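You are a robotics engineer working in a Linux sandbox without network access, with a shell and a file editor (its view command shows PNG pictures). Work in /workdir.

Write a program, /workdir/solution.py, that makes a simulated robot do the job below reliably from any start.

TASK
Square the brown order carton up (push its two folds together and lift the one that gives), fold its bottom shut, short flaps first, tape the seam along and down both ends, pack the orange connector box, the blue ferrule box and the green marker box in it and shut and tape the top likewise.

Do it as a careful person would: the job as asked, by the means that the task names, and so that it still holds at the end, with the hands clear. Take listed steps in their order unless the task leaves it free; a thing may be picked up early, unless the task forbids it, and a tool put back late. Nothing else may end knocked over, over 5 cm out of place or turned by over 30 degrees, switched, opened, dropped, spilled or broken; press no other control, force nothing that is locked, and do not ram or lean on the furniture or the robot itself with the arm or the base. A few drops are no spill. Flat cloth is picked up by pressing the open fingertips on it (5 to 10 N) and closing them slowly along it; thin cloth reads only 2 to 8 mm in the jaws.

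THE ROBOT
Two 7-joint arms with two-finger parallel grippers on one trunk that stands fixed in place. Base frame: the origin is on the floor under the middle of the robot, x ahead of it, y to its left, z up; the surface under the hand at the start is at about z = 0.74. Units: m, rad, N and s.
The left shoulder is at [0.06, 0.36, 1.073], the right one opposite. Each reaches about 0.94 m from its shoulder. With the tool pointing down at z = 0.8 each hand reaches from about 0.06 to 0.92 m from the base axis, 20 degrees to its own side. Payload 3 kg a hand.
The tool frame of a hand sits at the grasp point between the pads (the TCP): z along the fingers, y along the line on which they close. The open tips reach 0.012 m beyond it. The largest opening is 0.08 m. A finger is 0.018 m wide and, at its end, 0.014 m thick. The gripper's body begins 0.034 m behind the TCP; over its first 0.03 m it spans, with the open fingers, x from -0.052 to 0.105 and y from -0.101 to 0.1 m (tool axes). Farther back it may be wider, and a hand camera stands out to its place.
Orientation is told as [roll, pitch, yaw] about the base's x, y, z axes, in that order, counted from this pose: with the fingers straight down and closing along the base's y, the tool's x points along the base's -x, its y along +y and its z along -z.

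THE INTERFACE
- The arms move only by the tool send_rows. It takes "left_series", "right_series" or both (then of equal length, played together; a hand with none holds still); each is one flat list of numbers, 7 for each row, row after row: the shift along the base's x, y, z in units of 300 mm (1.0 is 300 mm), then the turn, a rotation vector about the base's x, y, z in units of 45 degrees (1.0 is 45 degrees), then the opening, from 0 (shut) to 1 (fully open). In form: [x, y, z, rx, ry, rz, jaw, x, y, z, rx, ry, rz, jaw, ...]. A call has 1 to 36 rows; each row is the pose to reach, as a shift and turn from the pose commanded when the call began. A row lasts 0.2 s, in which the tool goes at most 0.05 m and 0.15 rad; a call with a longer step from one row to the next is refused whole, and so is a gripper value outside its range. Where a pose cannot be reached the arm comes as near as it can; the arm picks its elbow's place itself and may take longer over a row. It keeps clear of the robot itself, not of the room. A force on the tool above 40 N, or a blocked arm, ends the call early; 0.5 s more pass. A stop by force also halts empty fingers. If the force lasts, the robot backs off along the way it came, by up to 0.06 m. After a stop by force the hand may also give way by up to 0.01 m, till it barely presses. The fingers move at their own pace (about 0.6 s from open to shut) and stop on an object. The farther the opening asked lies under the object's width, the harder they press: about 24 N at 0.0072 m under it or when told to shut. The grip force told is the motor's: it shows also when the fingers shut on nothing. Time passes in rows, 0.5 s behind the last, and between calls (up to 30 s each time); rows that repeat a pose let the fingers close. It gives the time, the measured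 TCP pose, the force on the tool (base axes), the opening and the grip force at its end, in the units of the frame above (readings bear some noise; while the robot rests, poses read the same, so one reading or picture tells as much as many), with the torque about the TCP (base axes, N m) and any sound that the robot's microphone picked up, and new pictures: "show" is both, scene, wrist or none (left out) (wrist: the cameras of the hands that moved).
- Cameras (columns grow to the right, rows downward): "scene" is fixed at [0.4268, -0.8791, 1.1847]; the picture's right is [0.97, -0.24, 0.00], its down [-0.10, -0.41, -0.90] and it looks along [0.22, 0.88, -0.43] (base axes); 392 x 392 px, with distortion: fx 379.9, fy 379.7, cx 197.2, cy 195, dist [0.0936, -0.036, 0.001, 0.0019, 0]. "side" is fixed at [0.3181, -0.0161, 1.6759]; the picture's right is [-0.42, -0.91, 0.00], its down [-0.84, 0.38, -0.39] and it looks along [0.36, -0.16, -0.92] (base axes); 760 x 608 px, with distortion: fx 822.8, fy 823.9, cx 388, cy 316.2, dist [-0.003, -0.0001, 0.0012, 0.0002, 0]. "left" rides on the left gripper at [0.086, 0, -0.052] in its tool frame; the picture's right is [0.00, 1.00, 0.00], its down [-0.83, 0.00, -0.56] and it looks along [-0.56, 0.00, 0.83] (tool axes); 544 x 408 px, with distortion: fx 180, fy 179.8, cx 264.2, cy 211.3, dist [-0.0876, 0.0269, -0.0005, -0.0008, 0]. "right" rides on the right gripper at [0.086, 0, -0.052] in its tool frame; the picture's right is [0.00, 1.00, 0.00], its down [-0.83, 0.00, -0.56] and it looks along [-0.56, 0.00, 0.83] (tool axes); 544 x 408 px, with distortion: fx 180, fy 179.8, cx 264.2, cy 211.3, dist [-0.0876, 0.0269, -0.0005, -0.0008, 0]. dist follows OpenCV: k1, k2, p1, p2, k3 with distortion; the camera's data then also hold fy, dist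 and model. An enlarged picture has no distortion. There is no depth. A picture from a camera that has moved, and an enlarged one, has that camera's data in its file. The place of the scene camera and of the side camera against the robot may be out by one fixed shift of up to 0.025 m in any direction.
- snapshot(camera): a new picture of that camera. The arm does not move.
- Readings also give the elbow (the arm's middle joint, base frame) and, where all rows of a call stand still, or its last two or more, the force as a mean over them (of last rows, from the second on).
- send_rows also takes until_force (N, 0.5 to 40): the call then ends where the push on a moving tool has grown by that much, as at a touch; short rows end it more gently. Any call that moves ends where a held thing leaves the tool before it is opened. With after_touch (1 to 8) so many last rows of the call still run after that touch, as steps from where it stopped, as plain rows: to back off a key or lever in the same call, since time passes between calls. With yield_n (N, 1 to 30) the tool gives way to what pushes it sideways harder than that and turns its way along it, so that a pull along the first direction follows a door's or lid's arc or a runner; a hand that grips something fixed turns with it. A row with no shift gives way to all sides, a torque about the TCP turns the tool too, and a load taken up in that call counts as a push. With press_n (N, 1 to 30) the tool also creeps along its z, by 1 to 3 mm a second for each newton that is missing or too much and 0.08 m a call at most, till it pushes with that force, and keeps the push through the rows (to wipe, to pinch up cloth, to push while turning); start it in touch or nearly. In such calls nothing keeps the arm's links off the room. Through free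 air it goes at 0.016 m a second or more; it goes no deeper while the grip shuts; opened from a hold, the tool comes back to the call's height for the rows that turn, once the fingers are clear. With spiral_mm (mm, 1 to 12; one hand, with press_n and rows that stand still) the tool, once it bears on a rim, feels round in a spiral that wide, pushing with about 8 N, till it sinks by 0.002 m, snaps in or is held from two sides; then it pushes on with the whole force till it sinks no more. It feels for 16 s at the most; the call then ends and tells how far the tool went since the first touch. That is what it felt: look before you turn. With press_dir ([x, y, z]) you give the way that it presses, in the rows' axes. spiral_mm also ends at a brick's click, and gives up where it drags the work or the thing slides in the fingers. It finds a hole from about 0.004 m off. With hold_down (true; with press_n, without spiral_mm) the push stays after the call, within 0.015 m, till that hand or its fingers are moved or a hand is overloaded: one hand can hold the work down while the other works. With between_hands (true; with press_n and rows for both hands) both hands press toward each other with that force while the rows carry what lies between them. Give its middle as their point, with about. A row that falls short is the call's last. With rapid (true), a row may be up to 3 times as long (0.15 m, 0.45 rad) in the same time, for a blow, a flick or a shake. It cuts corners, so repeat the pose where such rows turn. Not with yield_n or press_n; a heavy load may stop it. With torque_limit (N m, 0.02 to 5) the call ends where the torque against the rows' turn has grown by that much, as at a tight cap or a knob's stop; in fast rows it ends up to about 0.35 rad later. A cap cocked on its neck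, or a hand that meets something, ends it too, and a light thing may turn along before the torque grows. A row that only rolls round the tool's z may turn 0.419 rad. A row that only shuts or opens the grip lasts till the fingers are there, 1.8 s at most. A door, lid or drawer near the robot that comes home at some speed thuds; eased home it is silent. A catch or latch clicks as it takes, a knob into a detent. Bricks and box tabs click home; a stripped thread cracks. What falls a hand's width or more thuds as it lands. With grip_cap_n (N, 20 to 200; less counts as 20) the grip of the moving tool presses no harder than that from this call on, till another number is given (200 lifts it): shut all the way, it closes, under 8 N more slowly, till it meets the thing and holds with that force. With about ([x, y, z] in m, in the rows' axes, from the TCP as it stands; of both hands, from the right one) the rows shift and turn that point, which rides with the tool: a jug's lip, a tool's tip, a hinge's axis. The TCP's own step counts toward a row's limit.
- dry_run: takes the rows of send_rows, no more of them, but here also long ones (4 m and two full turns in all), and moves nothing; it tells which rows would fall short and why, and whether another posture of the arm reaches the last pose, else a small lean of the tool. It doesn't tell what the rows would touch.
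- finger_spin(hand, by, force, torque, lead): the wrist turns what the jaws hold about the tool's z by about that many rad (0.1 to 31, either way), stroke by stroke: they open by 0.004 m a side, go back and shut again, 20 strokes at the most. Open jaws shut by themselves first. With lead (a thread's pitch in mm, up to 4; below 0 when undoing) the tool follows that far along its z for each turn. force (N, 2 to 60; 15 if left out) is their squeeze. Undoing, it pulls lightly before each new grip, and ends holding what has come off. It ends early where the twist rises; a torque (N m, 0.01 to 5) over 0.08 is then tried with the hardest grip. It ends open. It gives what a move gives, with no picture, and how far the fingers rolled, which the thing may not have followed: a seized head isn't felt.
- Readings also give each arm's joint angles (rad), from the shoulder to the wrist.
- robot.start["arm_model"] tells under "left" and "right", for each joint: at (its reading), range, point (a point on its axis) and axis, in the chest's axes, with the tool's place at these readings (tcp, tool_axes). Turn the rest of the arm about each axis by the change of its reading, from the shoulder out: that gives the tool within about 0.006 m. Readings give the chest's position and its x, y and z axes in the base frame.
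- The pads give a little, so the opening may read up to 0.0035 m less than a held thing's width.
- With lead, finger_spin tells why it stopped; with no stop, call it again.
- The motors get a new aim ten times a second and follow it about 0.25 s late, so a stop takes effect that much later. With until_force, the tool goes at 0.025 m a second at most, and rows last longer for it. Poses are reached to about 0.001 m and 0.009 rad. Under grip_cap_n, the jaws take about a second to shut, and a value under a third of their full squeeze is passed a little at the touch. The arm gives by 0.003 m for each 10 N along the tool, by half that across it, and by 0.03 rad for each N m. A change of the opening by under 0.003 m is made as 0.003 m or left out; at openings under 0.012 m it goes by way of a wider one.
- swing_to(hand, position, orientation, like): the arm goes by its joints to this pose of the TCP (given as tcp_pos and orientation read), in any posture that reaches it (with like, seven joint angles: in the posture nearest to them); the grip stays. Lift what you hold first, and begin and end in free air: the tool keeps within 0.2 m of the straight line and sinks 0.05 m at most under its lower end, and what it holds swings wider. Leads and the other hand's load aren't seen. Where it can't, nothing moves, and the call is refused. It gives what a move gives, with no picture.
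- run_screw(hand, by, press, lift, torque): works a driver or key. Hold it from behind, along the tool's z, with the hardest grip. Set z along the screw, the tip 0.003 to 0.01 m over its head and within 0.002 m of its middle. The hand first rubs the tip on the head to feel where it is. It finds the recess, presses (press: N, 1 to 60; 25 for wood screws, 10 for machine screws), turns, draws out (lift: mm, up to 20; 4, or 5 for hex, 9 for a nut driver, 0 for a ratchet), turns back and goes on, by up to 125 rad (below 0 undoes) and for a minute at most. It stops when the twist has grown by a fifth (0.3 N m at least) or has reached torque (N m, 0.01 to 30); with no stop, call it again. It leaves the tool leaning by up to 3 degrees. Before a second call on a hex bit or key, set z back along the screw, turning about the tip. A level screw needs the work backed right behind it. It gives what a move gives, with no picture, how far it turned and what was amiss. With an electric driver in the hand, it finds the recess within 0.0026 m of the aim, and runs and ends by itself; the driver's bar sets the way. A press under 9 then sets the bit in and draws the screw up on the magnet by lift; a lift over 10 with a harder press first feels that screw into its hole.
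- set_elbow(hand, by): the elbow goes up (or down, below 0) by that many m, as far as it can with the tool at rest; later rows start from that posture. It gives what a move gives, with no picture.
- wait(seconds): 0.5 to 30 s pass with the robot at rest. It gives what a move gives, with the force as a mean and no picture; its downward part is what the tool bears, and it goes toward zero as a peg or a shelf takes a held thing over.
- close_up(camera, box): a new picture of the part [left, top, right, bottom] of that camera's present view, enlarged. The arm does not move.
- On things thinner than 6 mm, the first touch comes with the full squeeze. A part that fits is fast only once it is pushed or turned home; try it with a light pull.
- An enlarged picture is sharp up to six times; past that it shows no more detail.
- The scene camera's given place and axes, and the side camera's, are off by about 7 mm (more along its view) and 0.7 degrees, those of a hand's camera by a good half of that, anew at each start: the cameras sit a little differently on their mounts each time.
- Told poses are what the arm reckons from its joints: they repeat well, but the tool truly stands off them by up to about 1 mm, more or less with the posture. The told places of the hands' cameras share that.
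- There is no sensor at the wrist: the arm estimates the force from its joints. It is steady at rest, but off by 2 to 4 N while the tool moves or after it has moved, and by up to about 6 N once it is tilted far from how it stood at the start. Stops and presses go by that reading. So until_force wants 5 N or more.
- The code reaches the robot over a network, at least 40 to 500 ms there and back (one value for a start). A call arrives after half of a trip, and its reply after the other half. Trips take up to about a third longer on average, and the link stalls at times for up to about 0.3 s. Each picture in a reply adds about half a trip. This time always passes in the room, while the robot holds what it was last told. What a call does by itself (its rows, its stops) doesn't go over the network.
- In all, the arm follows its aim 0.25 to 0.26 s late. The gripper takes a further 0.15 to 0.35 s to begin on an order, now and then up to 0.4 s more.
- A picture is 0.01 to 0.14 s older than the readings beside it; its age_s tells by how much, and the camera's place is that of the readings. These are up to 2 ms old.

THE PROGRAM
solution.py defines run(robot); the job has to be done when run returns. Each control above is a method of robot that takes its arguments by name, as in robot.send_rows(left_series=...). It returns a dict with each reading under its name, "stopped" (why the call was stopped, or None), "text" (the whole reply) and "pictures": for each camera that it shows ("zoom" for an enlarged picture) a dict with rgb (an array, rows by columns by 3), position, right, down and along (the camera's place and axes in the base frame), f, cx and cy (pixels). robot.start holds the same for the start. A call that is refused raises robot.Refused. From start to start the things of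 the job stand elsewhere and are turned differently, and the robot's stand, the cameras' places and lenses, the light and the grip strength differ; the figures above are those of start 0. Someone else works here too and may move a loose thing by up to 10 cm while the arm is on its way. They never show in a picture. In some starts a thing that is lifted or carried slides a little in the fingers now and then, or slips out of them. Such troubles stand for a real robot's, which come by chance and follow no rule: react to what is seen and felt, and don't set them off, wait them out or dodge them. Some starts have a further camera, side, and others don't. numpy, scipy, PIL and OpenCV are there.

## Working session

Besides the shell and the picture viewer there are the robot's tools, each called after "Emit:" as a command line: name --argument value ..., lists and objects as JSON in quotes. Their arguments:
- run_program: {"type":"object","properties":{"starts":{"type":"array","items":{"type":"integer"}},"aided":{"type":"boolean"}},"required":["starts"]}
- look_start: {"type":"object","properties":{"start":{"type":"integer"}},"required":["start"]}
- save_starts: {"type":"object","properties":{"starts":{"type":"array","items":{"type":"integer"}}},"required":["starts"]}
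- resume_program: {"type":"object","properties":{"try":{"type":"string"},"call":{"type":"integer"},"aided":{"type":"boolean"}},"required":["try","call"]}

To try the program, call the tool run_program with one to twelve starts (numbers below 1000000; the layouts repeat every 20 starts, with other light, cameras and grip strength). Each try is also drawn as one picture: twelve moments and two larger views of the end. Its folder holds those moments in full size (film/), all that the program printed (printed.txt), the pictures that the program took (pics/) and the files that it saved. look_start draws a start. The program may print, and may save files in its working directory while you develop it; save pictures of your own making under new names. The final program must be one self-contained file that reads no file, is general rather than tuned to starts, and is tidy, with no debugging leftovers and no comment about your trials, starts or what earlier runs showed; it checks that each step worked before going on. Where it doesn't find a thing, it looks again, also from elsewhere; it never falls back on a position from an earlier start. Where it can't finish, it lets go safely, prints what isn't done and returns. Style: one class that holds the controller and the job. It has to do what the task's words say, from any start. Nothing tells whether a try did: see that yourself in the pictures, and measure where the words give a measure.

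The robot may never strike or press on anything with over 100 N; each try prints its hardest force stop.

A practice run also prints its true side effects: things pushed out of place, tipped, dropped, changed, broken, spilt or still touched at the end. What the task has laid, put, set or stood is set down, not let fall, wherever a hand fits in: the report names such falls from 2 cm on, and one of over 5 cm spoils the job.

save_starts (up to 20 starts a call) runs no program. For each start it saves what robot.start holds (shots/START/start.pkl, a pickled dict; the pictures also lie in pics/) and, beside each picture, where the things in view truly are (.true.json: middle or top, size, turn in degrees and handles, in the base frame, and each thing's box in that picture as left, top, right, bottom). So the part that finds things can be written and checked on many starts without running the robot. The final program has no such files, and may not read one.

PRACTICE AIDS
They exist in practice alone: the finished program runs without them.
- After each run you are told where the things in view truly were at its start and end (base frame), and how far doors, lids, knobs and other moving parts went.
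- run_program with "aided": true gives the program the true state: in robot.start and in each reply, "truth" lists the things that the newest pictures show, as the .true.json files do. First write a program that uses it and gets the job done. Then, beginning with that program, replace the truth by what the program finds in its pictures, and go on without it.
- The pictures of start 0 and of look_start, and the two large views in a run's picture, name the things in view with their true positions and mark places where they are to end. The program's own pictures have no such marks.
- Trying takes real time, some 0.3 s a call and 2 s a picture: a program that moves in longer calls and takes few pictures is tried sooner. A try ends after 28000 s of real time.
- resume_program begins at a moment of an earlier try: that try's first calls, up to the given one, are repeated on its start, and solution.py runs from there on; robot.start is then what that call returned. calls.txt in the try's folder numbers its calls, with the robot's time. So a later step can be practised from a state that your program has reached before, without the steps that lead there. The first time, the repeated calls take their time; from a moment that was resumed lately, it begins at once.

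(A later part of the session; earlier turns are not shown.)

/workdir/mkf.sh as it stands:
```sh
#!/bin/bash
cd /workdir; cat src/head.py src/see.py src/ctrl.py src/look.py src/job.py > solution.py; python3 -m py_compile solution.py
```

```bash
cd /workdir; cut -c1-220 runs/085_start161/log.txt | head -130
```

```text
    V0 survey cpu0.6 flat [ 0.466 -0.287] -77 gun [ 0.524 -0.607] 33 [0.676 0.029] 112 [0.45  0.179] 32 [ 0.397 -0.021] 57 [ 0. -0.  3.  1.  1.  4.] [ 1.  0.  3.  1. -0. -2.]
#1 t714 minding_gun<__exit__ |l p[0.457 0.276 1.074] |r p[ 0.45  -0.272  1.084] 
#2 t715 minding_gun<__exit__ |l p[0.45 0.28 1.08] |r p[ 0.45 -0.28  1.08] 
    V1 gun side edge, nose up [0.648 0.028] -154 [0.648 0.028] -154
#5 t720 overlook<find_carton |l p[0.449 0.29  1.018] |r p[ 0.45  -0.05   1.018] 
    V2 carton [0.503 0.118] 14.2 d[ 3. -2.] 1.2 [ 2. 90. 90. 90. 89.] cpu0.1
       flaps [90. 90. 90. 89.] 
#8 t728 shift<slide_carton |l p[0.564 0.341 0.834] |r p[0.397 0.161 0.834] 
#9 t729 shift<slide_carton |l p[0.566 0.344 0.934] |r p[0.395 0.157 0.934] 
#10 t732 overlook<find_carton |l p[0.43  0.421 1.018] |r p[0.431 0.08  1.017] e[ 1.2  0.5 -1.1] 
    V3 carton [0.48  0.241] 7.8 d[ 0. -9.] -4.2 [ 2. 90. 91. 90. 88.] cpu0.1
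       flaps [90. 91. 90. 88.] 
#13 t737 over_gun<gun_is_home |r p[0.578 0.026 1.004] 
#14 t739 over_gun<gun_is_home |r p[0.615 0.012 1.001] 
    V4 gun side edge, nose up [0.651 0.029] -161 [0.651 0.029] -161
#16 t741 over_gun<take_gun |r p[0.616 0.016 1.001] 
    V5 gun side edge, nose up [0.651 0.03 ] -160 [0.651 0.03 ] -160
#18 t743 take_gun<gun_is_home |r p[0.616 0.017 0.886] e[ 0.3 -0.6  1.4] 
#19 t746 take_gun<gun_is_home |r p[0.615 0.018 0.83 ] 
#20 t747 grip_gun<take_gun |r p[0.615 0.017 0.831] w53.9 g20 M[0.1 0.1 0.1] 
#21 t750 gun_is_home<go |r p[ 0.499 -0.26   0.861] w53.9 g21 M[-0.1  0.1  0.1] 
#22 t755 lay_gun_down<gun_is_home |r p[ 0.481 -0.318  0.853] w53.9 g20 M[ 0.2 -0.3 -0.3] 
#23 t756 lay_gun_down<gun_is_home |r p[ 0.476 -0.33   0.851] e[-0.5 -0.7  1.2] w53.9 g21 M[ 0.1 -0.3 -0.2] 
#24 t758 lay_gun_down<gun_is_home |r p[ 0.477 -0.33   0.822] w53.9 g21 M[ 0.2 -0.2 -0.2] 
#25 t760 lay_gun_down<gun_is_home |r p[ 0.476 -0.422  0.898] 
#26 t762 over_gun<gun_is_home |r p[ 0.476 -0.261  1.   ] 
    V6 gun side right face [ 0.428 -0.365] 7 [ 0.428 -0.365] 7
#28 t765 over_gun<gun_is_home |r p[ 0.392 -0.388  0.937] 
    V7 gun side right face [ 0.427 -0.366] 8 [ 0.427 -0.366] 8
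#30 t766 over_gun<take_gun |r p[ 0.392 -0.388  0.937] 
    V8 gun side right face [ 0.427 -0.366] 8 [ 0.427 -0.366] 8
#32 t768 take_gun<gun_is_home |r p[ 0.392 -0.388  0.823] e[-0.5 -0.7  1.3] 
#33 t771 take_gun<gun_is_home |r p[ 0.392 -0.388  0.768] 
#34 t772 grip_gun<take_gun |r p[ 0.392 -0.388  0.768] w22.0 g21 M[-0.   0.1  0.2] 
#35 t774 gun_is_home<go |r p[ 0.392 -0.388  0.797] w22.0 g21 M[-0.2  0.3  0. ] 
#36 t776 lay_gun_down<gun_is_home |r p[ 0.502 -0.642  0.797] w22.0 g21 M[-0.4  0.2  0. ] 
#37 t778 lay_gun_down<gun_is_home |r p[ 0.502 -0.642  0.771] e[-0.2 -0.6  1.7] w22.0 g21 M[ 0.  -0.1  0.2] 
#38 t780 lay_gun_down<gun_is_home |r p[ 0.501 -0.642  0.888] 
#39 t781 over_gun<gun_is_home |r p[ 0.501 -0.642  0.937] 
    V9 gun side right face [ 0.524 -0.607] 33 [ 0.524 -0.607] 33
#41 t785 go<<module> |r p[ 0.449 -0.28   1.08 ] 
#42 t793 shift<slide_carton |l p[0.581 0.205 0.834] |r p[0.419 0.034 0.835] 
#43 t795 shift<slide_carton |l p[0.586 0.214 0.934] |r p[0.414 0.026 0.934] 
#44 t798 overlook<find_carton |l p[0.45  0.29  1.019] |r p[ 0.45  -0.051  1.019] 
    V10 carton [0.496 0.124] 7.3 d[-4.  4.] -4.7 [ 2. 90. 91. 90. 89.] cpu0.1
       flaps [90. 91. 90. 89.] 
#48 t803 overlook<find_carton |l p[0.368 0.293 1.017] |r p[ 0.367 -0.046  1.018] 
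    V11 carton [0.498 0.125] 7.2 d[1. 1.] -0.1 [ 2. 90. 90. 90. 90.] cpu0.1
       flaps [90. 90. 90. 90.] 
#51 t806 tape_near_half<go |r p[ 0.45  -0.279  1.08 ] 
#53 t814 hold_flaps<tape_near_half |l p[0.595 0.137 0.859] e[-0.3 -0.   3.2] F[-2.  3.  9.] 
#54 t816 over_gun<take_gun |r p[ 0.501 -0.642  0.937] 
    V12 gun side right face [ 0.524 -0.607] 33 [ 0.524 -0.607] 33
#56 t818 take_gun<bring_gun |r p[ 0.501 -0.641  0.822] 
#57 t822 take_gun<bring_gun |r p[ 0.502 -0.642  0.767] 
#58 t823 grip_gun<take_gun |r p[ 0.502 -0.642  0.767] w22.0 g21 M[0.2 0.1 0.1] 
    V13 handle 11.1 mm 0.9 deg
#60 t829 bring_gun<tape_near_half |r p[ 0.439 -0.25   0.89 ] w22.0 g21 M[-0.1  0.   0.1] 
    V14 handle 6.5 mm 3.8 deg
#62 t833 bring_gun<tape_near_half |r p[ 0.421 -0.034  1.067] F[-2. -1. -5.] w22.0 g21 M[ 0.2 -0.3 -0.5] 
    V15 handle 9.1 mm 2.3 deg
#64 t835 tape_along<tape_near_half |r p[0.487 0.123 1.05 ] w22.0 g21 M[ 0.1 -0.1 -0.5] 
#65 t841 tape_along<tape_near_half |r p[0.405 0.114 1.036] e[ -0.1   1.3 -17.7] F[ 2. -1.  6.] w22.0 g20 M[ 0.4 -0.3 -0.4] heard: rip, rip, rip, rip 
#66 t849 tape_down<tape_near_half |l p[0.638 0.143 0.859] |r p[0.249 0.092 0.972] e[-0.5 -1.1 -5.4] w22.0 g21 M[ 0.1 -0.1 -0.5] 
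#67 t853 tape_down<tape_near_half |l p[0.627 0.142 0.827] |r p[0.21  0.087 0.917] e[ 0.  -1.1 -5.2] w22.0 g21 M[ 0.1 -0.1 -0.5] 
#68 t854 tape_down<tape_near_half |r p[0.209 0.088 0.913] w22.0 g20 M[ 0.1 -0.  -0.5] 
#69 t860 tape_down<tape_near_half |r p[0.235 0.092 0.876] e[25.1  4.   0.1] F[-8. -2. -2.] w25.5 g21 M[-0.1  0.4 -0.4] heard: rip, rip, rip, snap, rip 
#70 t861 tape_down<tape_near_half |r p[0.308 0.1   0.958] e[ 2.1 -0.   0.7] F[-6. -3. -3.] w24.8 g21 M[ 0.2  0.3 -0.4] heard: snap 
#71 t865 tape_down<tape_near_half |l p[0.64  0.143 0.95 ] |r p[ 0.385 -0.061  1.034] e[ 2.8  0.9 -0.6] w22.4 g21 M[ 0.  -0.1 -0.6] 
#72 t869 lay_gun_down<put_gun_back |r p[ 0.457 -0.35   0.868] e[-49.1 289.5  68.7] w0.0 g14 M[-0.   0.   0.1] stopped in row 19 (right hand): the held thing left the tool; the commanded pose is now the measured one
#73 t875 minding_gun<__exit__ |l p[0.46  0.276 1.079] |r p[ 0.451 -0.287  1.075] 
#74 t876 minding_gun<__exit__ |l p[0.451 0.279 1.08 ] |r p[ 0.45  -0.282  1.08 ] e[ 0.4 -1.6 -0.4] 
    V16 gun side right face [ 0.505 -0.366] 55 [ 0.505 -0.366] 55
#77 t881 over_gun<gun_is_home |r p[ 0.498 -0.406  0.937] 
    V17 gun side right face [ 0.506 -0.365] 55 [ 0.506 -0.365] 55
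#79 t882 over_gun<take_gun |r p[ 0.499 -0.406  0.937] 
    V18 gun side right face [ 0.505 -0.365] 55 [ 0.505 -0.365] 55
#81 t885 take_gun<gun_is_home |r p[ 0.498 -0.406  0.822] e[-0.3 -1.3 -0. ] 
#82 t888 take_gun<gun_is_home |r p[ 0.498 -0.406  0.767] e[ 0.1 -1.3  0.1] 
#83 t889 grip_gun<take_gun |r p[ 0.498 -0.406  0.767] e[-0.1 -1.2  0.1] w22.0 g21 M[-0.   0.1  0.2] 
#84 t890 gun_is_home<tape_near_half |r p[ 0.498 -0.406  0.796] w22.0 g21 M[-0.2  0.2 -0. ] 
#85 t891 lay_gun_down<gun_is_home |r p[ 0.5   -0.471  0.798] e[ -2.8 170.4   1.5] F[-3.  1.  7.] w0.0 g16 M[-0.1  0.1  0.2] stopped in row 4 (right hand): the force on the tool passed its limit at 40 N (the readings are 
#86 t894 minding_gun<__exit__ |l p[0.45 0.28 1.08] |r p[ 0.45  -0.281  1.08 ] 
    V19 gun side right face [ 0.511 -0.416] 53 [ 0.511 -0.416] 53
#88 t897 over_gun<gun_is_home |r p[ 0.502 -0.456  0.937] 
    V20 gun side right face [ 0.511 -0.416] 53 [ 0.511 -0.416] 53
#90 t899 over_gun<take_gun |r p[ 0.502 -0.456  0.937] 
    V21 gun side right face [ 0.511 -0.415] 53 [ 0.511 -0.415] 53
#92 t901 take_gun<gun_is_home |r p[ 0.502 -0.455  0.822] 
#93 t904 take_gun<gun_is_home |r p[ 0.503 -0.455  0.767] 
#94 t905 grip_gun<take_gun |r p[ 0.502 -0.455  0.767] F[-1.  1.  5.] w22.0 g21 M[-0.   0.3  0.2] 
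#95 t906 gun_is_home<tape_near_half |r p[ 0.5   -0.455  0.797] w22.0 g21 M[-0.2  0.2  0. ] 
#96 t908 lay_gun_down<gun_is_home |r p[ 0.503 -0.642  0.797] w22.0 g21 M[-0.2  0.3  0. ] 
#97 t910 lay_gun_down<gun_is_home |r p[ 0.502 -0.642  0.769] w22.0 g22 M[-0.  -0.3  0. ] 
#98 t912 lay_gun_down<gun_is_home |r p[ 0.502 -0.641  0.886] 
#99 t913 over_gun<gun_is_home |r p[ 0.502 -0.641  0.937] 
    V22 gun side right face [ 0.524 -0.608] 34 [ 0.524 -0.608] 34
#101 t917 tape_near_half<go |r p[ 0.449 -0.28   1.08 ] 
#102 t919 overlook<find_carton |l p[0.368 0.295 1.018] |r p[ 0.368 -0.045  1.018] 
    V23 carton [0.5   0.125] 7.2 d[3. 1.] -0.0 [ 2. 90. 90. 90. 90.] cpu0.1
       flaps [90. 90. 90. 90.] 
    V23 taped True
```

View /workdir/runs/085_start161/film.png

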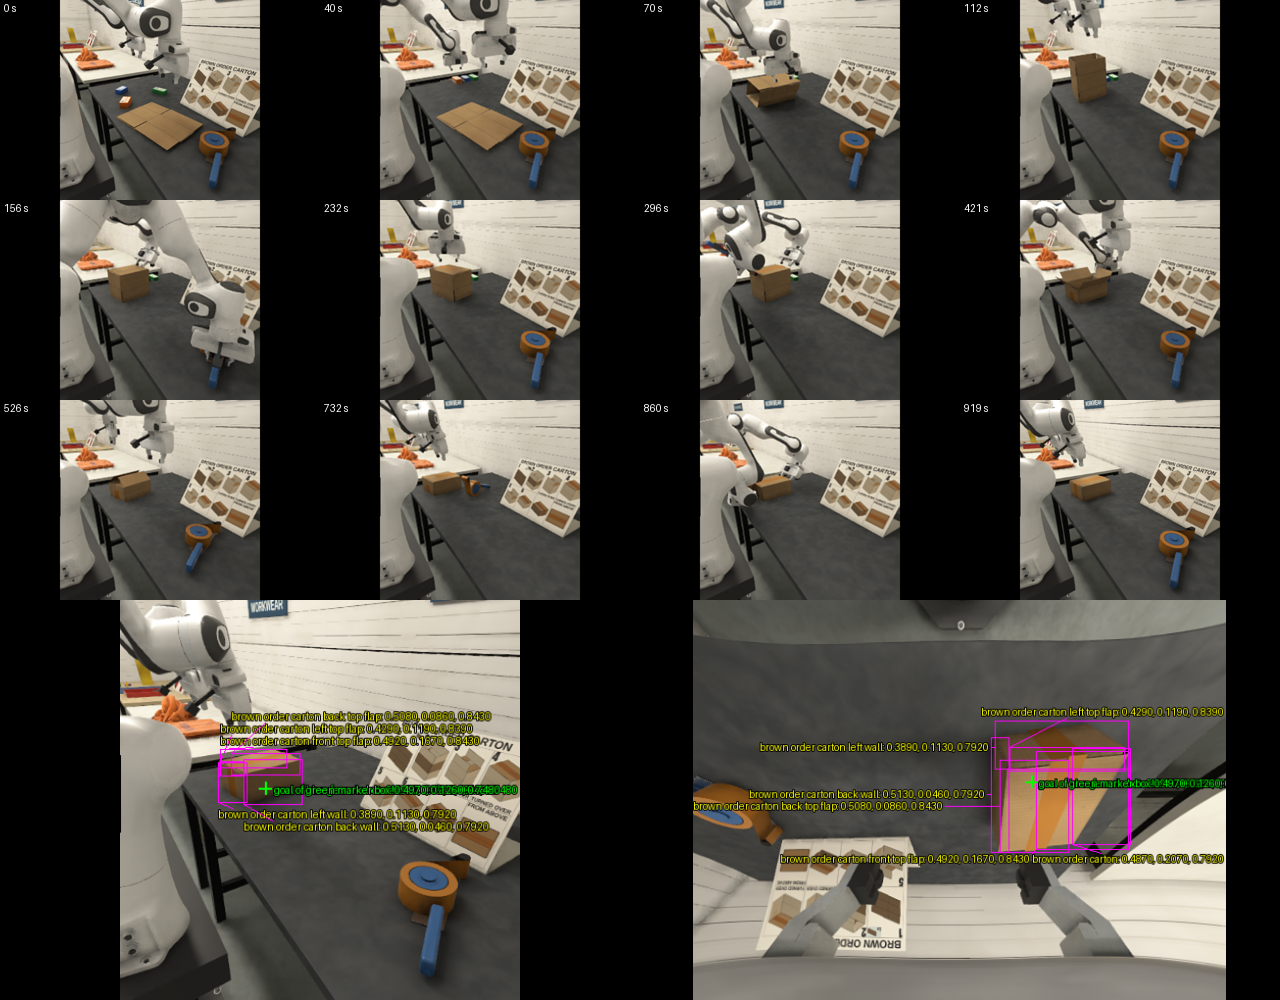

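```bash
cd /workdir; cat > dev/ends.py <<'E'
import sys, glob, cv2, numpy as np
out = []
for d in sys.argv[1:]:
    f = sorted(glob.glob(d + '/pics/*_right.png'), key=lambda p: int(p.split('/')[-1].split('_')[0]))[-1]
    im = cv2.resize(cv2.imread(f)[90:290, 290:490], (400, 400), interpolation=cv2.INTER_CUBIC)
    cv2.putText(im, d.split('/')[-1], (4, 16), 0, 0.5, (255, 255, 0), 1); out.append(im)
while len(out) % 4: out.append(out[0] * 0)
cv2.imwrite('v.png', np.vstack([np.hstack(out[i:i + 4]) for i in range(0, len(out), 4)]))
E
python dev/ends.py runs/085_start161 runs/084_start160 runs/084_start16[2-9] runs/084_start17*
```

```text
(no output)
```

View /workdir/v.png

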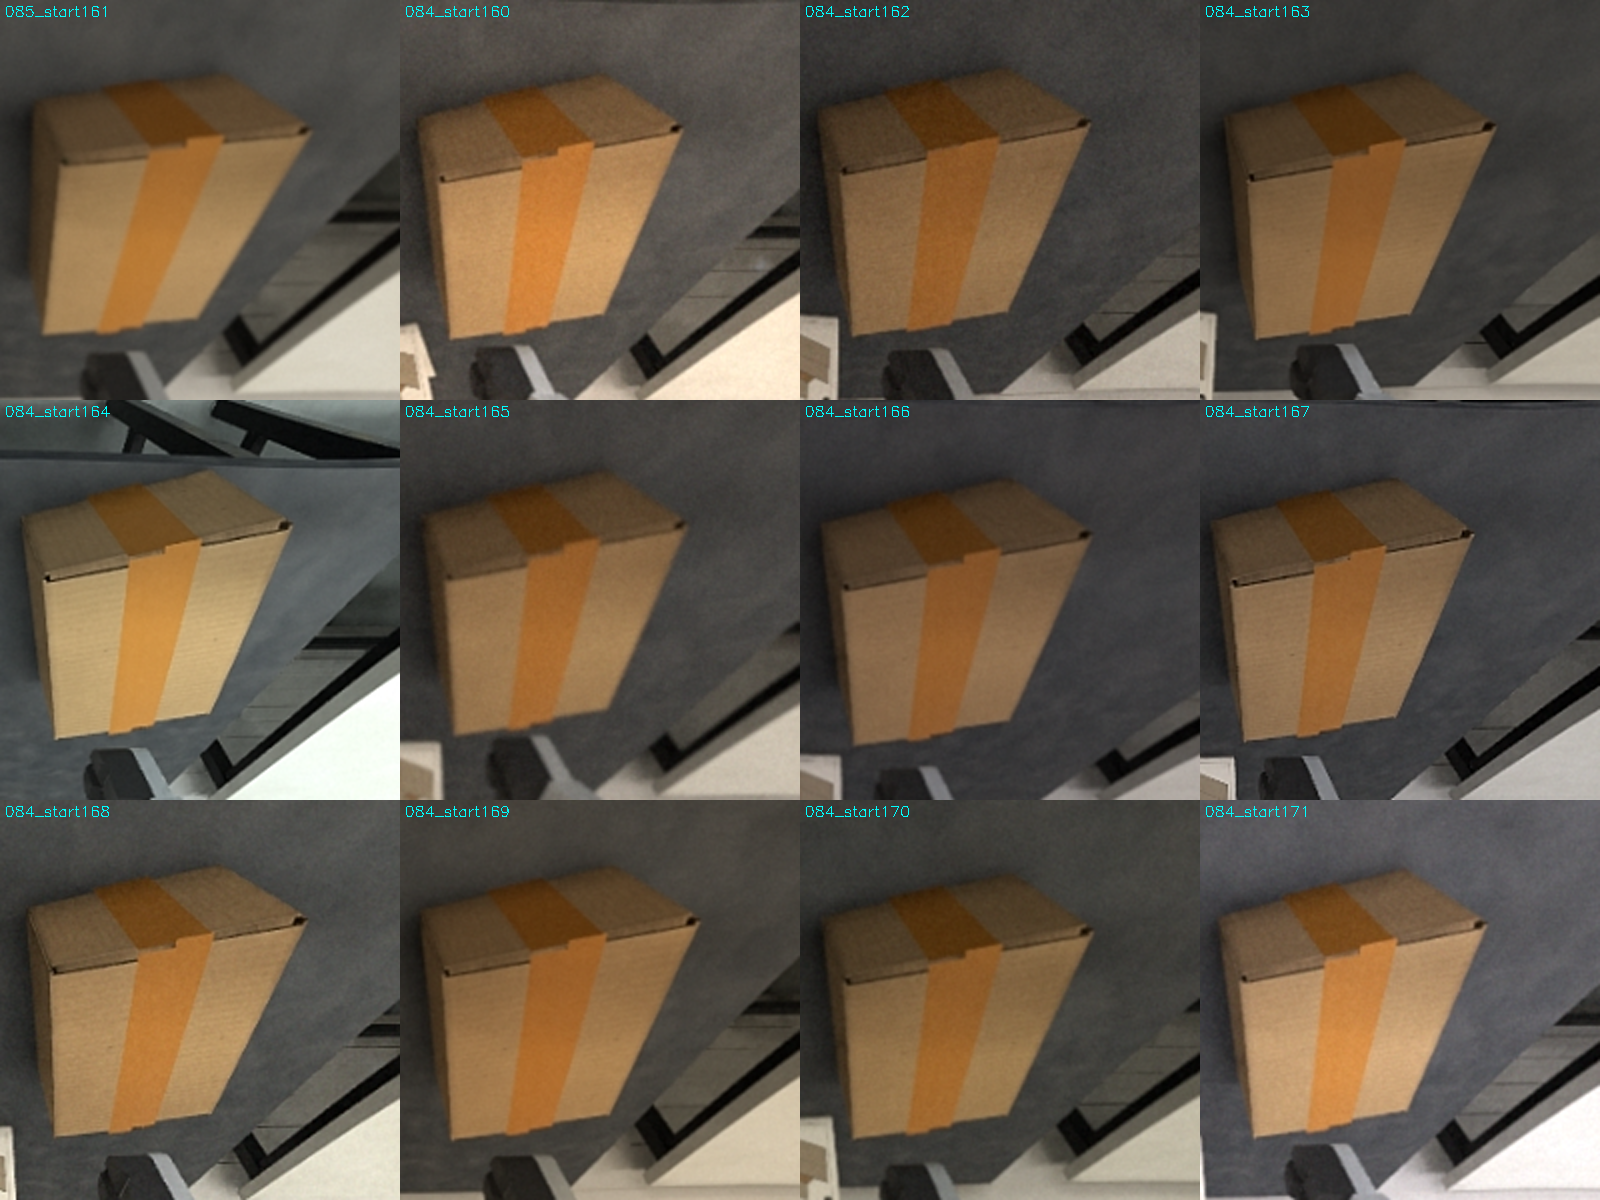

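```bash
cd /workdir; ./mkf.sh; tail -3 solution.py; mkdir -p src_086; cp src/*.py src_086/; cp solution.py src_086/solution_clean.py
```

```text
def run(robot):
    CartonPacker(robot).run()
```

Emit:
run_program --starts '[172,173,174,175,176,177,178,179,180,181,182,183]' --aided false

```text
start 172: the program ran to its end; ended at 754 s after 282 calls; force stops 0; side effects: none; picture: runs/086_start172/film.png
truly, at the start (base frame, m): brown order carton middle [0.53, -0.122, 0.742], turned -87.0 degrees; orange connector box middle [0.429, 0.093, 0.76], turned -53.0 degrees; brown order carton inside top [0.485, -0.124, 0.823], turned -87.0 degrees; blue ferrule box middle [0.574, 0.065, 0.758], turned -179.0 degrees; green marker box middle [0.735, 0.05, 0.756], turned -55.0 degrees; brown order carton back top flap middle [0.628, -0.278, 0.751], turned to 0.0 degrees (shut 90.0, open 0.0); brown order carton back wall middle [0.537, -0.282, 0.751], turned to 178.0 degrees (shut 90.0, open 0.0); brown order carton right top flap middle [0.625, -0.308, 0.745], turned to -0.0 degrees (shut 90.0, open 0.0); brown order carton right wall middle [0.538, -0.312, 0.745], turned to 2.0 degrees (shut 90.0, open 0.0); brown order carton back bottom flap middle [0.446, -0.286, 0.751], turned to 0.0 degrees (shut 90.0, open 0.0); brown order carton right bottom flap middle [0.451, -0.316, 0.745], turned to -0.0 degrees (shut 90.0, open 0.0); brown order carton front top flap middle [0.621, -0.118, 0.742], turned to 0.0 degrees (shut 90.0, open 0.0); brown order carton left top flap middle [0.616, -0.088, 0.748], turned to 0.0 degrees (shut 90.0, open 0.0); brown order carton left wall middle [0.528, -0.092, 0.748], turned to 2.0 degrees (shut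 90.0, open 0.0); blue tape gun middle [0.562, -0.501, 0.769], turned 18.0 degrees; brown order carton front bottom flap middle [0.439, -0.126, 0.742], turned to 0.0 degrees (shut 90.0, open 0.0)
truly, at the end (base frame, m): brown order carton middle [0.482, 0.2, 0.792], turned 14.0 degrees; orange connector box middle [0.502, 0.116, 0.765], turned 104.0 degrees; brown order carton inside top [0.502, 0.12, 0.748], turned 14.0 degrees; blue ferrule box middle [0.566, 0.134, 0.765], turned -76.0 degrees; green marker box middle [0.427, 0.097, 0.763], turned 104.0 degrees; brown order carton left top flap middle [0.435, 0.106, 0.839], turned to 89.8 degrees (shut 90.0, open 0.0); brown order carton front top flap middle [0.492, 0.16, 0.843], turned to 90.1 degrees (shut 90.0, open 0.0); brown order carton back top flap middle [0.518, 0.082, 0.843], turned to 90.1 degrees (shut 90.0, open 0.0); brown order carton left wall middle [0.396, 0.094, 0.792], turned to 87.6 degrees (shut 90.0, open 0.0); brown order carton back wall middle [0.528, 0.043, 0.792], turned to 92.4 degrees (shut 90.0, open 0.0); brown order carton left bottom flap middle [0.435, 0.106, 0.745], turned to 89.7 degrees (shut 90.0, open 0.0); brown order carton front bottom flap middle [0.492, 0.16, 0.742], turned to 90.0 degrees (shut 90.0, open 0.0); brown order carton back bottom flap middle [0.518, 0.082, 0.742], turned to 90.0 degrees (shut 90.0, open 0.0)
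truly, parts that move: brown order carton back top flap turns from 90 (shut) to 0 (open) degrees: 0 at the start, -44.6 to 90.3 on the way, 90.1 at the end; brown order carton back wall turns from 90 (shut) to 0 (open) degrees: 178 at the start, 90 to 178 on the way, 92.4 at the end; brown order carton right top flap turns from 90 (shut) to 0 (open) degrees: -0 at the start, -43.4 to 104.4 on the way, 89.8 at the end; brown order carton right wall turns from 90 (shut) to 0 (open) degrees: 2 at the start, 2 to 90 on the way, 87.6 at the end; brown order carton back bottom flap turns from 90 (shut) to 0 (open) degrees: 0 at the start, -0.3 to 90.3 on the way, 90 at the end; brown order carton right bottom flap turns from 90 (shut) to 0 (open) degrees: -0 at the start, -0 to 165.7 on the way, 89.7 at the end; brown order carton front top flap turns from 90 (shut) to 0 (open) degrees: 0 at the start, -44.9 to 90.3 on the way, 90.1 at the end; brown order carton left top flap turns from 90 (shut) to 0 (open) degrees: 0 at the start, -44.3 to 103.8 on the way, 89.8 at the end
The carton is packed and taped.

start 173: the program ran to its end; ended at 774 s after 281 calls; force stops 0; side effects: none; picture: runs/086_start173/film.png
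truly, at the start (base frame, m): brown order carton middle [0.485, -0.055, 0.742], turned -119.0 degrees; orange connector box middle [0.301, 0.18, 0.76], turned -148.0 degrees; brown order carton inside top [0.446, -0.034, 0.823], turned -119.0 degrees; blue ferrule box middle [0.347, 0.306, 0.758], turned -150.0 degrees; green marker box middle [0.533, 0.243, 0.756], turned -112.0 degrees; brown order carton back top flap middle [0.487, -0.24, 0.751], turned to 0.0 degrees (shut 90.0, open 0.0); brown order carton front top flap middle [0.565, -0.1, 0.742], turned to 0.0 degrees (shut 90.0, open 0.0); brown order carton left top flap middle [0.576, -0.072, 0.748], turned to 0.0 degrees (shut 90.0, open 0.0); brown order carton back wall middle [0.407, -0.195, 0.751], turned to 178.0 degrees (shut 90.0, open 0.0); blue tape gun middle [0.499, -0.414, 0.769], turned 7.0 degrees; carton leaflet middle [0.823, -0.071, 0.873], turned -95.0 degrees; brown order carton left wall middle [0.5, -0.029, 0.748], turned to 2.0 degrees (shut 90.0, open 0.0); brown order carton back bottom flap middle [0.327, -0.151, 0.751], turned to 0.0 degrees (shut 90.0, open 0.0); brown order carton right bottom flap middle [0.316, -0.179, 0.745], turned to -0.0 degrees (shut 90.0, open 0.0); brown order carton front bottom flap middle [0.405, -0.011, 0.742], turned to 0.0 degrees (shut 90.0, open 0.0); brown order carton left bottom flap middle [0.423, 0.013, 0.748], turned to 0.0 degrees (shut 90.0, open 0.0)
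truly, at the end (base frame, m): brown order carton middle [0.482, 0.2, 0.792], turned 14.0 degrees; orange connector box middle [0.504, 0.117, 0.765], turned -77.0 degrees; brown order carton inside top [0.501, 0.121, 0.748], turned 14.0 degrees; blue ferrule box middle [0.571, 0.135, 0.765], turned -77.0 degrees; green marker box middle [0.432, 0.102, 0.763], turned 100.0 degrees; brown order carton left top flap middle [0.435, 0.106, 0.839], turned to 89.8 degrees (shut 90.0, open 0.0); brown order carton front top flap middle [0.492, 0.161, 0.843], turned to 90.1 degrees (shut 90.0, open 0.0); brown order carton back top flap middle [0.517, 0.082, 0.843], turned to 90.1 degrees (shut 90.0, open 0.0); brown order carton left wall middle [0.396, 0.095, 0.792], turned to 87.6 degrees (shut 90.0, open 0.0); brown order carton back wall middle [0.527, 0.043, 0.792], turned to 92.4 degrees (shut 90.0, open 0.0); brown order carton left bottom flap middle [0.435, 0.107, 0.745], turned to 89.7 degrees (shut 90.0, open 0.0); brown order carton front bottom flap middle [0.492, 0.161, 0.742], turned to 90.0 degrees (shut 90.0, open 0.0); brown order carton back bottom flap middle [0.517, 0.082, 0.742], turned to 90.0 degrees (shut 90.0, open 0.0); brown order carton right wall middle [0.613, 0.148, 0.792], turned to 87.6 degrees (shut 90.0, open 0.0)
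truly, parts that move: brown order carton back top flap turns from 90 (shut) to 0 (open) degrees: 0 at the start, -44.4 to 90.3 on the way, 90.1 at the end; brown order carton front top flap turns from 90 (shut) to 0 (open) degrees: 0 at the start, -44.3 to 90.3 on the way, 90.1 at the end; brown order carton left top flap turns from 90 (shut) to 0 (open) degrees: 0 at the start, -43.2 to 103.3 on the way, 89.8 at the end; brown order carton back wall turns from 90 (shut) to 0 (open) degrees: 178 at the start, 89.6 to 178 on the way, 92.4 at the end; brown order carton left wall turns from 90 (shut) to 0 (open) degrees: 2 at the start, 2 to 90.4 on the way, 87.6 at the end; brown order carton back bottom flap turns from 90 (shut) to 0 (open) degrees: 0 at the start, 0 to 90.3 on the way, 90 at the end; brown order carton right bottom flap turns from 90 (shut) to 0 (open) degrees: -0 at the start, -0 to 165 on the way, 89.7 at the end; brown order carton front bottom flap turns from 90 (shut) to 0 (open) degrees: 0 at the start, 0 to 90.3 on the way, 90 at the end
The carton is packed and taped.

start 174: the program ran to its end; ended at 785 s after 298 calls; force stops 0; side effects: none; picture: runs/086_start174/film.png
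truly, at the start (base frame, m): brown order carton middle [0.567, -0.196, 0.742], turned -134.0 degrees; orange connector box middle [0.608, 0.02, 0.76], turned -108.0 degrees; brown order carton inside top [0.535, -0.166, 0.823], turned -134.0 degrees; blue ferrule box middle [0.426, 0.015, 0.758], turned 54.0 degrees; green marker box middle [0.624, 0.167, 0.756], turned -179.0 degrees; brown order carton front top flap middle [0.633, -0.26, 0.742], turned to 0.0 degrees (shut 90.0, open 0.0); brown order carton left top flap middle [0.651, -0.236, 0.748], turned to 0.0 degrees (shut 90.0, open 0.0); brown order carton back top flap middle [0.522, -0.375, 0.751], turned to 0.0 degrees (shut 90.0, open 0.0); brown order carton left wall middle [0.588, -0.175, 0.748], turned to 2.0 degrees (shut 90.0, open 0.0); brown order carton back wall middle [0.456, -0.312, 0.751], turned to 178.0 degrees (shut 90.0, open 0.0); brown order carton right top flap middle [0.498, -0.394, 0.745], turned to -0.0 degrees (shut 90.0, open 0.0); brown order carton right wall middle [0.435, -0.333, 0.745], turned to 2.0 degrees (shut 90.0, open 0.0); brown order carton left bottom flap middle [0.525, -0.114, 0.748], turned to 0.0 degrees (shut 90.0, open 0.0); brown order carton front bottom flap middle [0.501, -0.133, 0.742], turned to 0.0 degrees (shut 90.0, open 0.0); brown order carton back bottom flap middle [0.39, -0.248, 0.751], turned to 0.0 degrees (shut 90.0, open 0.0); carton leaflet middle [0.858, -0.221, 0.873], turned -90.0 degrees
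truly, at the end (base frame, m): brown order carton middle [0.483, 0.2, 0.792], turned 14.0 degrees; orange connector box middle [0.504, 0.116, 0.763], turned 104.0 degrees; brown order carton inside top [0.502, 0.121, 0.748], turned 14.0 degrees; blue ferrule box middle [0.573, 0.134, 0.765], turned -76.0 degrees; green marker box middle [0.43, 0.098, 0.763], turned -76.0 degrees; brown order carton front top flap middle [0.493, 0.161, 0.843], turned to 90.1 degrees (shut 90.0, open 0.0); brown order carton left top flap middle [0.436, 0.106, 0.839], turned to 89.8 degrees (shut 90.0, open 0.0); brown order carton back top flap middle [0.518, 0.082, 0.843], turned to 90.1 degrees (shut 90.0, open 0.0); brown order carton left wall middle [0.397, 0.095, 0.792], turned to 87.6 degrees (shut 90.0, open 0.0); brown order carton back wall middle [0.528, 0.043, 0.792], turned to 92.4 degrees (shut 90.0, open 0.0); brown order carton left bottom flap middle [0.436, 0.106, 0.745], turned to 89.7 degrees (shut 90.0, open 0.0); brown order carton front bottom flap middle [0.492, 0.161, 0.742], turned to 90.0 degrees (shut 90.0, open 0.0); brown order carton back bottom flap middle [0.518, 0.082, 0.742], turned to 90.0 degrees (shut 90.0, open 0.0)
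truly, parts that move: brown order carton front top flap turns from 90 (shut) to 0 (open) degrees: 0 at the start, -44.6 to 90.3 on the way, 90.1 at the end; brown order carton left top flap turns from 90 (shut) to 0 (open) degrees: 0 at the start, -42.6 to 102.3 on the way, 89.8 at the end; brown order carton back top flap turns from 90 (shut) to 0 (open) degrees: 0 at the start, -44.3 to 90.3 on the way, 90.1 at the end; brown order carton left wall turns from 90 (shut) to 0 (open) degrees: 2 at the start, 2 to 89.7 on the way, 87.6 at the end; brown order carton back wall turns from 90 (shut) to 0 (open) degrees: 178 at the start, 90.3 to 178 on the way, 92.4 at the end; brown order carton right top flap turns from 90 (shut) to 0 (open) degrees: -0 at the start, -43 to 103.1 on the way, 89.8 at the end; brown order carton right wall turns from 90 (shut) to 0 (open) degrees: 2 at the start, 2 to 89.7 on the way, 87.6 at the end; brown order carton left bottom flap turns from 90 (shut) to 0 (open) degrees: 0 at the start, 0 to 167.5 on the way, 89.7 at the end
The carton is packed and taped.

start 175: the program ran to its end; ended at 682 s after 281 calls; force stops 0; side effects: none; picture: runs/086_start175/film.png
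truly, at the start (base frame, m): brown order carton middle [0.52, -0.05, 0.742], turned -90.0 degrees; orange connector box middle [0.411, 0.201, 0.76], turned 65.0 degrees; brown order carton inside top [0.475, -0.05, 0.823], turned -90.0 degrees; blue ferrule box middle [0.586, 0.218, 0.758], turned 89.0 degrees; green marker box middle [0.705, 0.113, 0.756], turned 21.0 degrees; brown order carton back top flap middle [0.611, -0.21, 0.751], turned to 0.0 degrees (shut 90.0, open 0.0); brown order carton back wall middle [0.52, -0.21, 0.751], turned to 178.0 degrees (shut 90.0, open 0.0); brown order carton back bottom flap middle [0.429, -0.21, 0.751], turned to 0.0 degrees (shut 90.0, open 0.0); blue tape gun middle [0.524, -0.466, 0.769], turned 10.0 degrees; brown order carton front top flap middle [0.611, -0.05, 0.742], turned to 0.0 degrees (shut 90.0, open 0.0); brown order carton left top flap middle [0.607, -0.02, 0.748], turned to 0.0 degrees (shut 90.0, open 0.0); brown order carton left wall middle [0.52, -0.02, 0.748], turned to 2.0 degrees (shut 90.0, open 0.0); brown order carton front bottom flap middle [0.429, -0.05, 0.742], turned to 0.0 degrees (shut 90.0, open 0.0); carton leaflet middle [0.899, -0.13, 0.873], turned -90.0 degrees; brown order carton left bottom flap middle [0.433, -0.02, 0.748], turned to 0.0 degrees (shut 90.0, open 0.0)
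truly, at the end (base frame, m): brown order carton middle [0.484, 0.199, 0.792], turned 13.0 degrees; orange connector box middle [0.504, 0.115, 0.763], turned -76.0 degrees; brown order carton inside top [0.503, 0.12, 0.748], turned 13.0 degrees; blue ferrule box middle [0.573, 0.133, 0.765], turned -76.0 degrees; green marker box middle [0.43, 0.097, 0.763], turned -76.0 degrees; brown order carton left top flap middle [0.436, 0.105, 0.839], turned to 89.8 degrees (shut 90.0, open 0.0); brown order carton front top flap middle [0.493, 0.159, 0.843], turned to 90.1 degrees (shut 90.0, open 0.0); brown order carton back top flap middle [0.519, 0.081, 0.843], turned to 90.1 degrees (shut 90.0, open 0.0); brown order carton left wall middle [0.397, 0.094, 0.792], turned to 87.6 degrees (shut 90.0, open 0.0); brown order carton back wall middle [0.528, 0.041, 0.792], turned to 92.4 degrees (shut 90.0, open 0.0); brown order carton right top flap middle [0.575, 0.135, 0.839], turned to 89.8 degrees (shut 90.0, open 0.0); brown order carton left bottom flap middle [0.436, 0.105, 0.745], turned to 89.7 degrees (shut 90.0, open 0.0); brown order carton front bottom flap middle [0.493, 0.159, 0.742], turned to 90.0 degrees (shut 90.0, open 0.0); brown order carton back bottom flap middle [0.519, 0.081, 0.742], turned to 90.0 degrees (shut 90.0, open 0.0); brown order carton right wall middle [0.615, 0.146, 0.792], turned to 87.6 degrees (shut 90.0, open 0.0)
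truly, parts that move: brown order carton back top flap turns from 90 (shut) to 0 (open) degrees: 0 at the start, -44.3 to 90.3 on the way, 90.1 at the end; brown order carton back wall turns from 90 (shut) to 0 (open) degrees: 178 at the start, 90.1 to 178 on the way, 92.4 at the end; brown order carton back bottom flap turns from 90 (shut) to 0 (open) degrees: 0 at the start, 0 to 90.3 on the way, 90 at the end; brown order carton front top flap turns from 90 (shut) to 0 (open) degrees: 0 at the start, -44.3 to 90.3 on the way, 90.1 at the end; brown order carton left top flap turns from 90 (shut) to 0 (open) degrees: 0 at the start, -43.3 to 104.5 on the way, 89.8 at the end; brown order carton left wall turns from 90 (shut) to 0 (open) degrees: 2 at the start, 2 to 89.9 on the way, 87.6 at the end; brown order carton front bottom flap turns from 90 (shut) to 0 (open) degrees: 0 at the start, -0.1 to 90.3 on the way, 90 at the end; brown order carton left bottom flap turns from 90 (shut) to 0 (open) degrees: 0 at the start, 0 to 165.3 on the way, 89.7 at the end
The carton is packed and taped.

start 176: the program ran to its end; ended at 766 s after 303 calls; force stops 0; side effects: none; picture: runs/086_start176/film.png
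truly, at the start (base frame, m): brown order carton middle [0.484, -0.185, 0.742], turned -108.0 degrees; orange connector box middle [0.308, 0.077, 0.76], turned -113.0 degrees; brown order carton inside top [0.442, -0.172, 0.823], turned -108.0 degrees; blue ferrule box middle [0.615, 0.023, 0.758], turned 81.0 degrees; green marker box middle [0.472, 0.118, 0.756], turned 180.0 degrees; brown order carton back wall middle [0.436, -0.338, 0.751], turned to 178.0 degrees (shut 90.0, open 0.0); brown order carton back top flap middle [0.523, -0.365, 0.751], turned to 0.0 degrees (shut 90.0, open 0.0); brown order carton left wall middle [0.494, -0.157, 0.748], turned to 2.0 degrees (shut 90.0, open 0.0); brown order carton front top flap middle [0.572, -0.213, 0.742], turned to 0.0 degrees (shut 90.0, open 0.0); brown order carton back bottom flap middle [0.349, -0.31, 0.751], turned to 0.0 degrees (shut 90.0, open 0.0); brown order carton left top flap middle [0.577, -0.183, 0.748], turned to 0.0 degrees (shut 90.0, open 0.0); brown order carton right bottom flap middle [0.343, -0.34, 0.745], turned to -0.0 degrees (shut 90.0, open 0.0); brown order carton front bottom flap middle [0.397, -0.158, 0.742], turned to 0.0 degrees (shut 90.0, open 0.0); brown order carton left bottom flap middle [0.41, -0.13, 0.748], turned to 0.0 degrees (shut 90.0, open 0.0); carton leaflet middle [0.799, -0.28, 0.873], turned -90.0 degrees; blue tape gun middle [0.424, -0.616, 0.769], turned 10.0 degrees
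truly, at the end (base frame, m): brown order carton middle [0.485, 0.201, 0.792], turned 13.0 degrees; orange connector box middle [0.507, 0.114, 0.763], turned 104.0 degrees; blue ferrule box middle [0.575, 0.132, 0.765], turned -78.0 degrees; green marker box middle [0.427, 0.097, 0.771], turned -76.0 degrees; brown order carton front top flap middle [0.495, 0.161, 0.843], turned to 90.1 degrees (shut 90.0, open 0.0); brown order carton left top flap middle [0.438, 0.107, 0.839], turned to 89.8 degrees (shut 90.0, open 0.0); brown order carton back top flap middle [0.52, 0.083, 0.843], turned to 90.1 degrees (shut 90.0, open 0.0); brown order carton left wall middle [0.399, 0.096, 0.792], turned to 87.6 degrees (shut 90.0, open 0.0); brown order carton back wall middle [0.53, 0.043, 0.792], turned to 92.4 degrees (shut 90.0, open 0.0); brown order carton right top flap middle [0.577, 0.137, 0.839], turned to 89.8 degrees (shut 90.0, open 0.0); brown order carton left bottom flap middle [0.438, 0.107, 0.745], turned to 89.7 degrees (shut 90.0, open 0.0); brown order carton front bottom flap middle [0.495, 0.161, 0.742], turned to 90.0 degrees (shut 90.0, open 0.0); brown order carton back bottom flap middle [0.52, 0.083, 0.742], turned to 90.0 degrees (shut 90.0, open 0.0); brown order carton right wall middle [0.616, 0.148, 0.792], turned to 87.6 degrees (shut 90.0, open 0.0)
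truly, parts that move: brown order carton back wall turns from 90 (shut) to 0 (open) degrees: 178 at the start, 89.8 to 178 on the way, 92.4 at the end; brown order carton back top flap turns from 90 (shut) to 0 (open) degrees: 0 at the start, -44.5 to 90.3 on the way, 90.1 at the end; brown order carton left wall turns from 90 (shut) to 0 (open) degrees: 2 at the start, 2 to 90.2 on the way, 87.6 at the end; brown order carton front top flap turns from 90 (shut) to 0 (open) degrees: 0 at the start, -44.5 to 90.3 on the way, 90.1 at the end; brown order carton back bottom flap turns from 90 (shut) to 0 (open) degrees: 0 at the start, -0.3 to 90.3 on the way, 90 at the end; brown order carton left top flap turns from 90 (shut) to 0 (open) degrees: 0 at the start, -43.1 to 104.9 on the way, 89.8 at the end; brown order carton right bottom flap turns from 90 (shut) to 0 (open) degrees: -0 at the start, -0 to 164.5 on the way, 89.7 at the end; brown order carton front bottom flap turns from 90 (shut) to 0 (open) degrees: 0 at the start, -0.5 to 90.3 on the way, 90 at the end
The carton is packed and taped.

start 177: the program ran to its end; ended at 1047 s after 399 calls; force stops 0; side effects: none; picture: runs/086_start177/film.png
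truly, at the start (base frame, m): brown order carton middle [0.394, -0.118, 0.742], turned -100.0 degrees; orange connector box middle [0.446, 0.136, 0.76], turned -171.0 degrees; brown order carton inside top [0.351, -0.11, 0.823], turned -100.0 degrees; blue ferrule box middle [0.326, 0.223, 0.758], turned 141.0 degrees; green marker box middle [0.649, 0.157, 0.756], turned 18.0 degrees; carton leaflet middle [0.723, -0.205, 0.873], turned -90.0 degrees; brown order carton back top flap middle [0.456, -0.292, 0.751], turned to 0.0 degrees (shut 90.0, open 0.0); brown order carton front top flap middle [0.484, -0.135, 0.742], turned to 0.0 degrees (shut 90.0, open 0.0); brown order carton left top flap middle [0.486, -0.104, 0.748], turned to 0.0 degrees (shut 90.0, open 0.0); brown order carton back wall middle [0.366, -0.275, 0.751], turned to 178.0 degrees (shut 90.0, open 0.0); blue tape gun middle [0.453, -0.494, 0.769], turned -1.0 degrees; brown order carton left wall middle [0.4, -0.089, 0.748], turned to 2.0 degrees (shut 90.0, open 0.0); brown order carton back bottom flap middle [0.276, -0.259, 0.751], turned to 0.0 degrees (shut 90.0, open 0.0); brown order carton front bottom flap middle [0.305, -0.102, 0.742], turned to 0.0 degrees (shut 90.0, open 0.0); brown order carton left bottom flap middle [0.314, -0.073, 0.748], turned to 0.0 degrees (shut 90.0, open 0.0)
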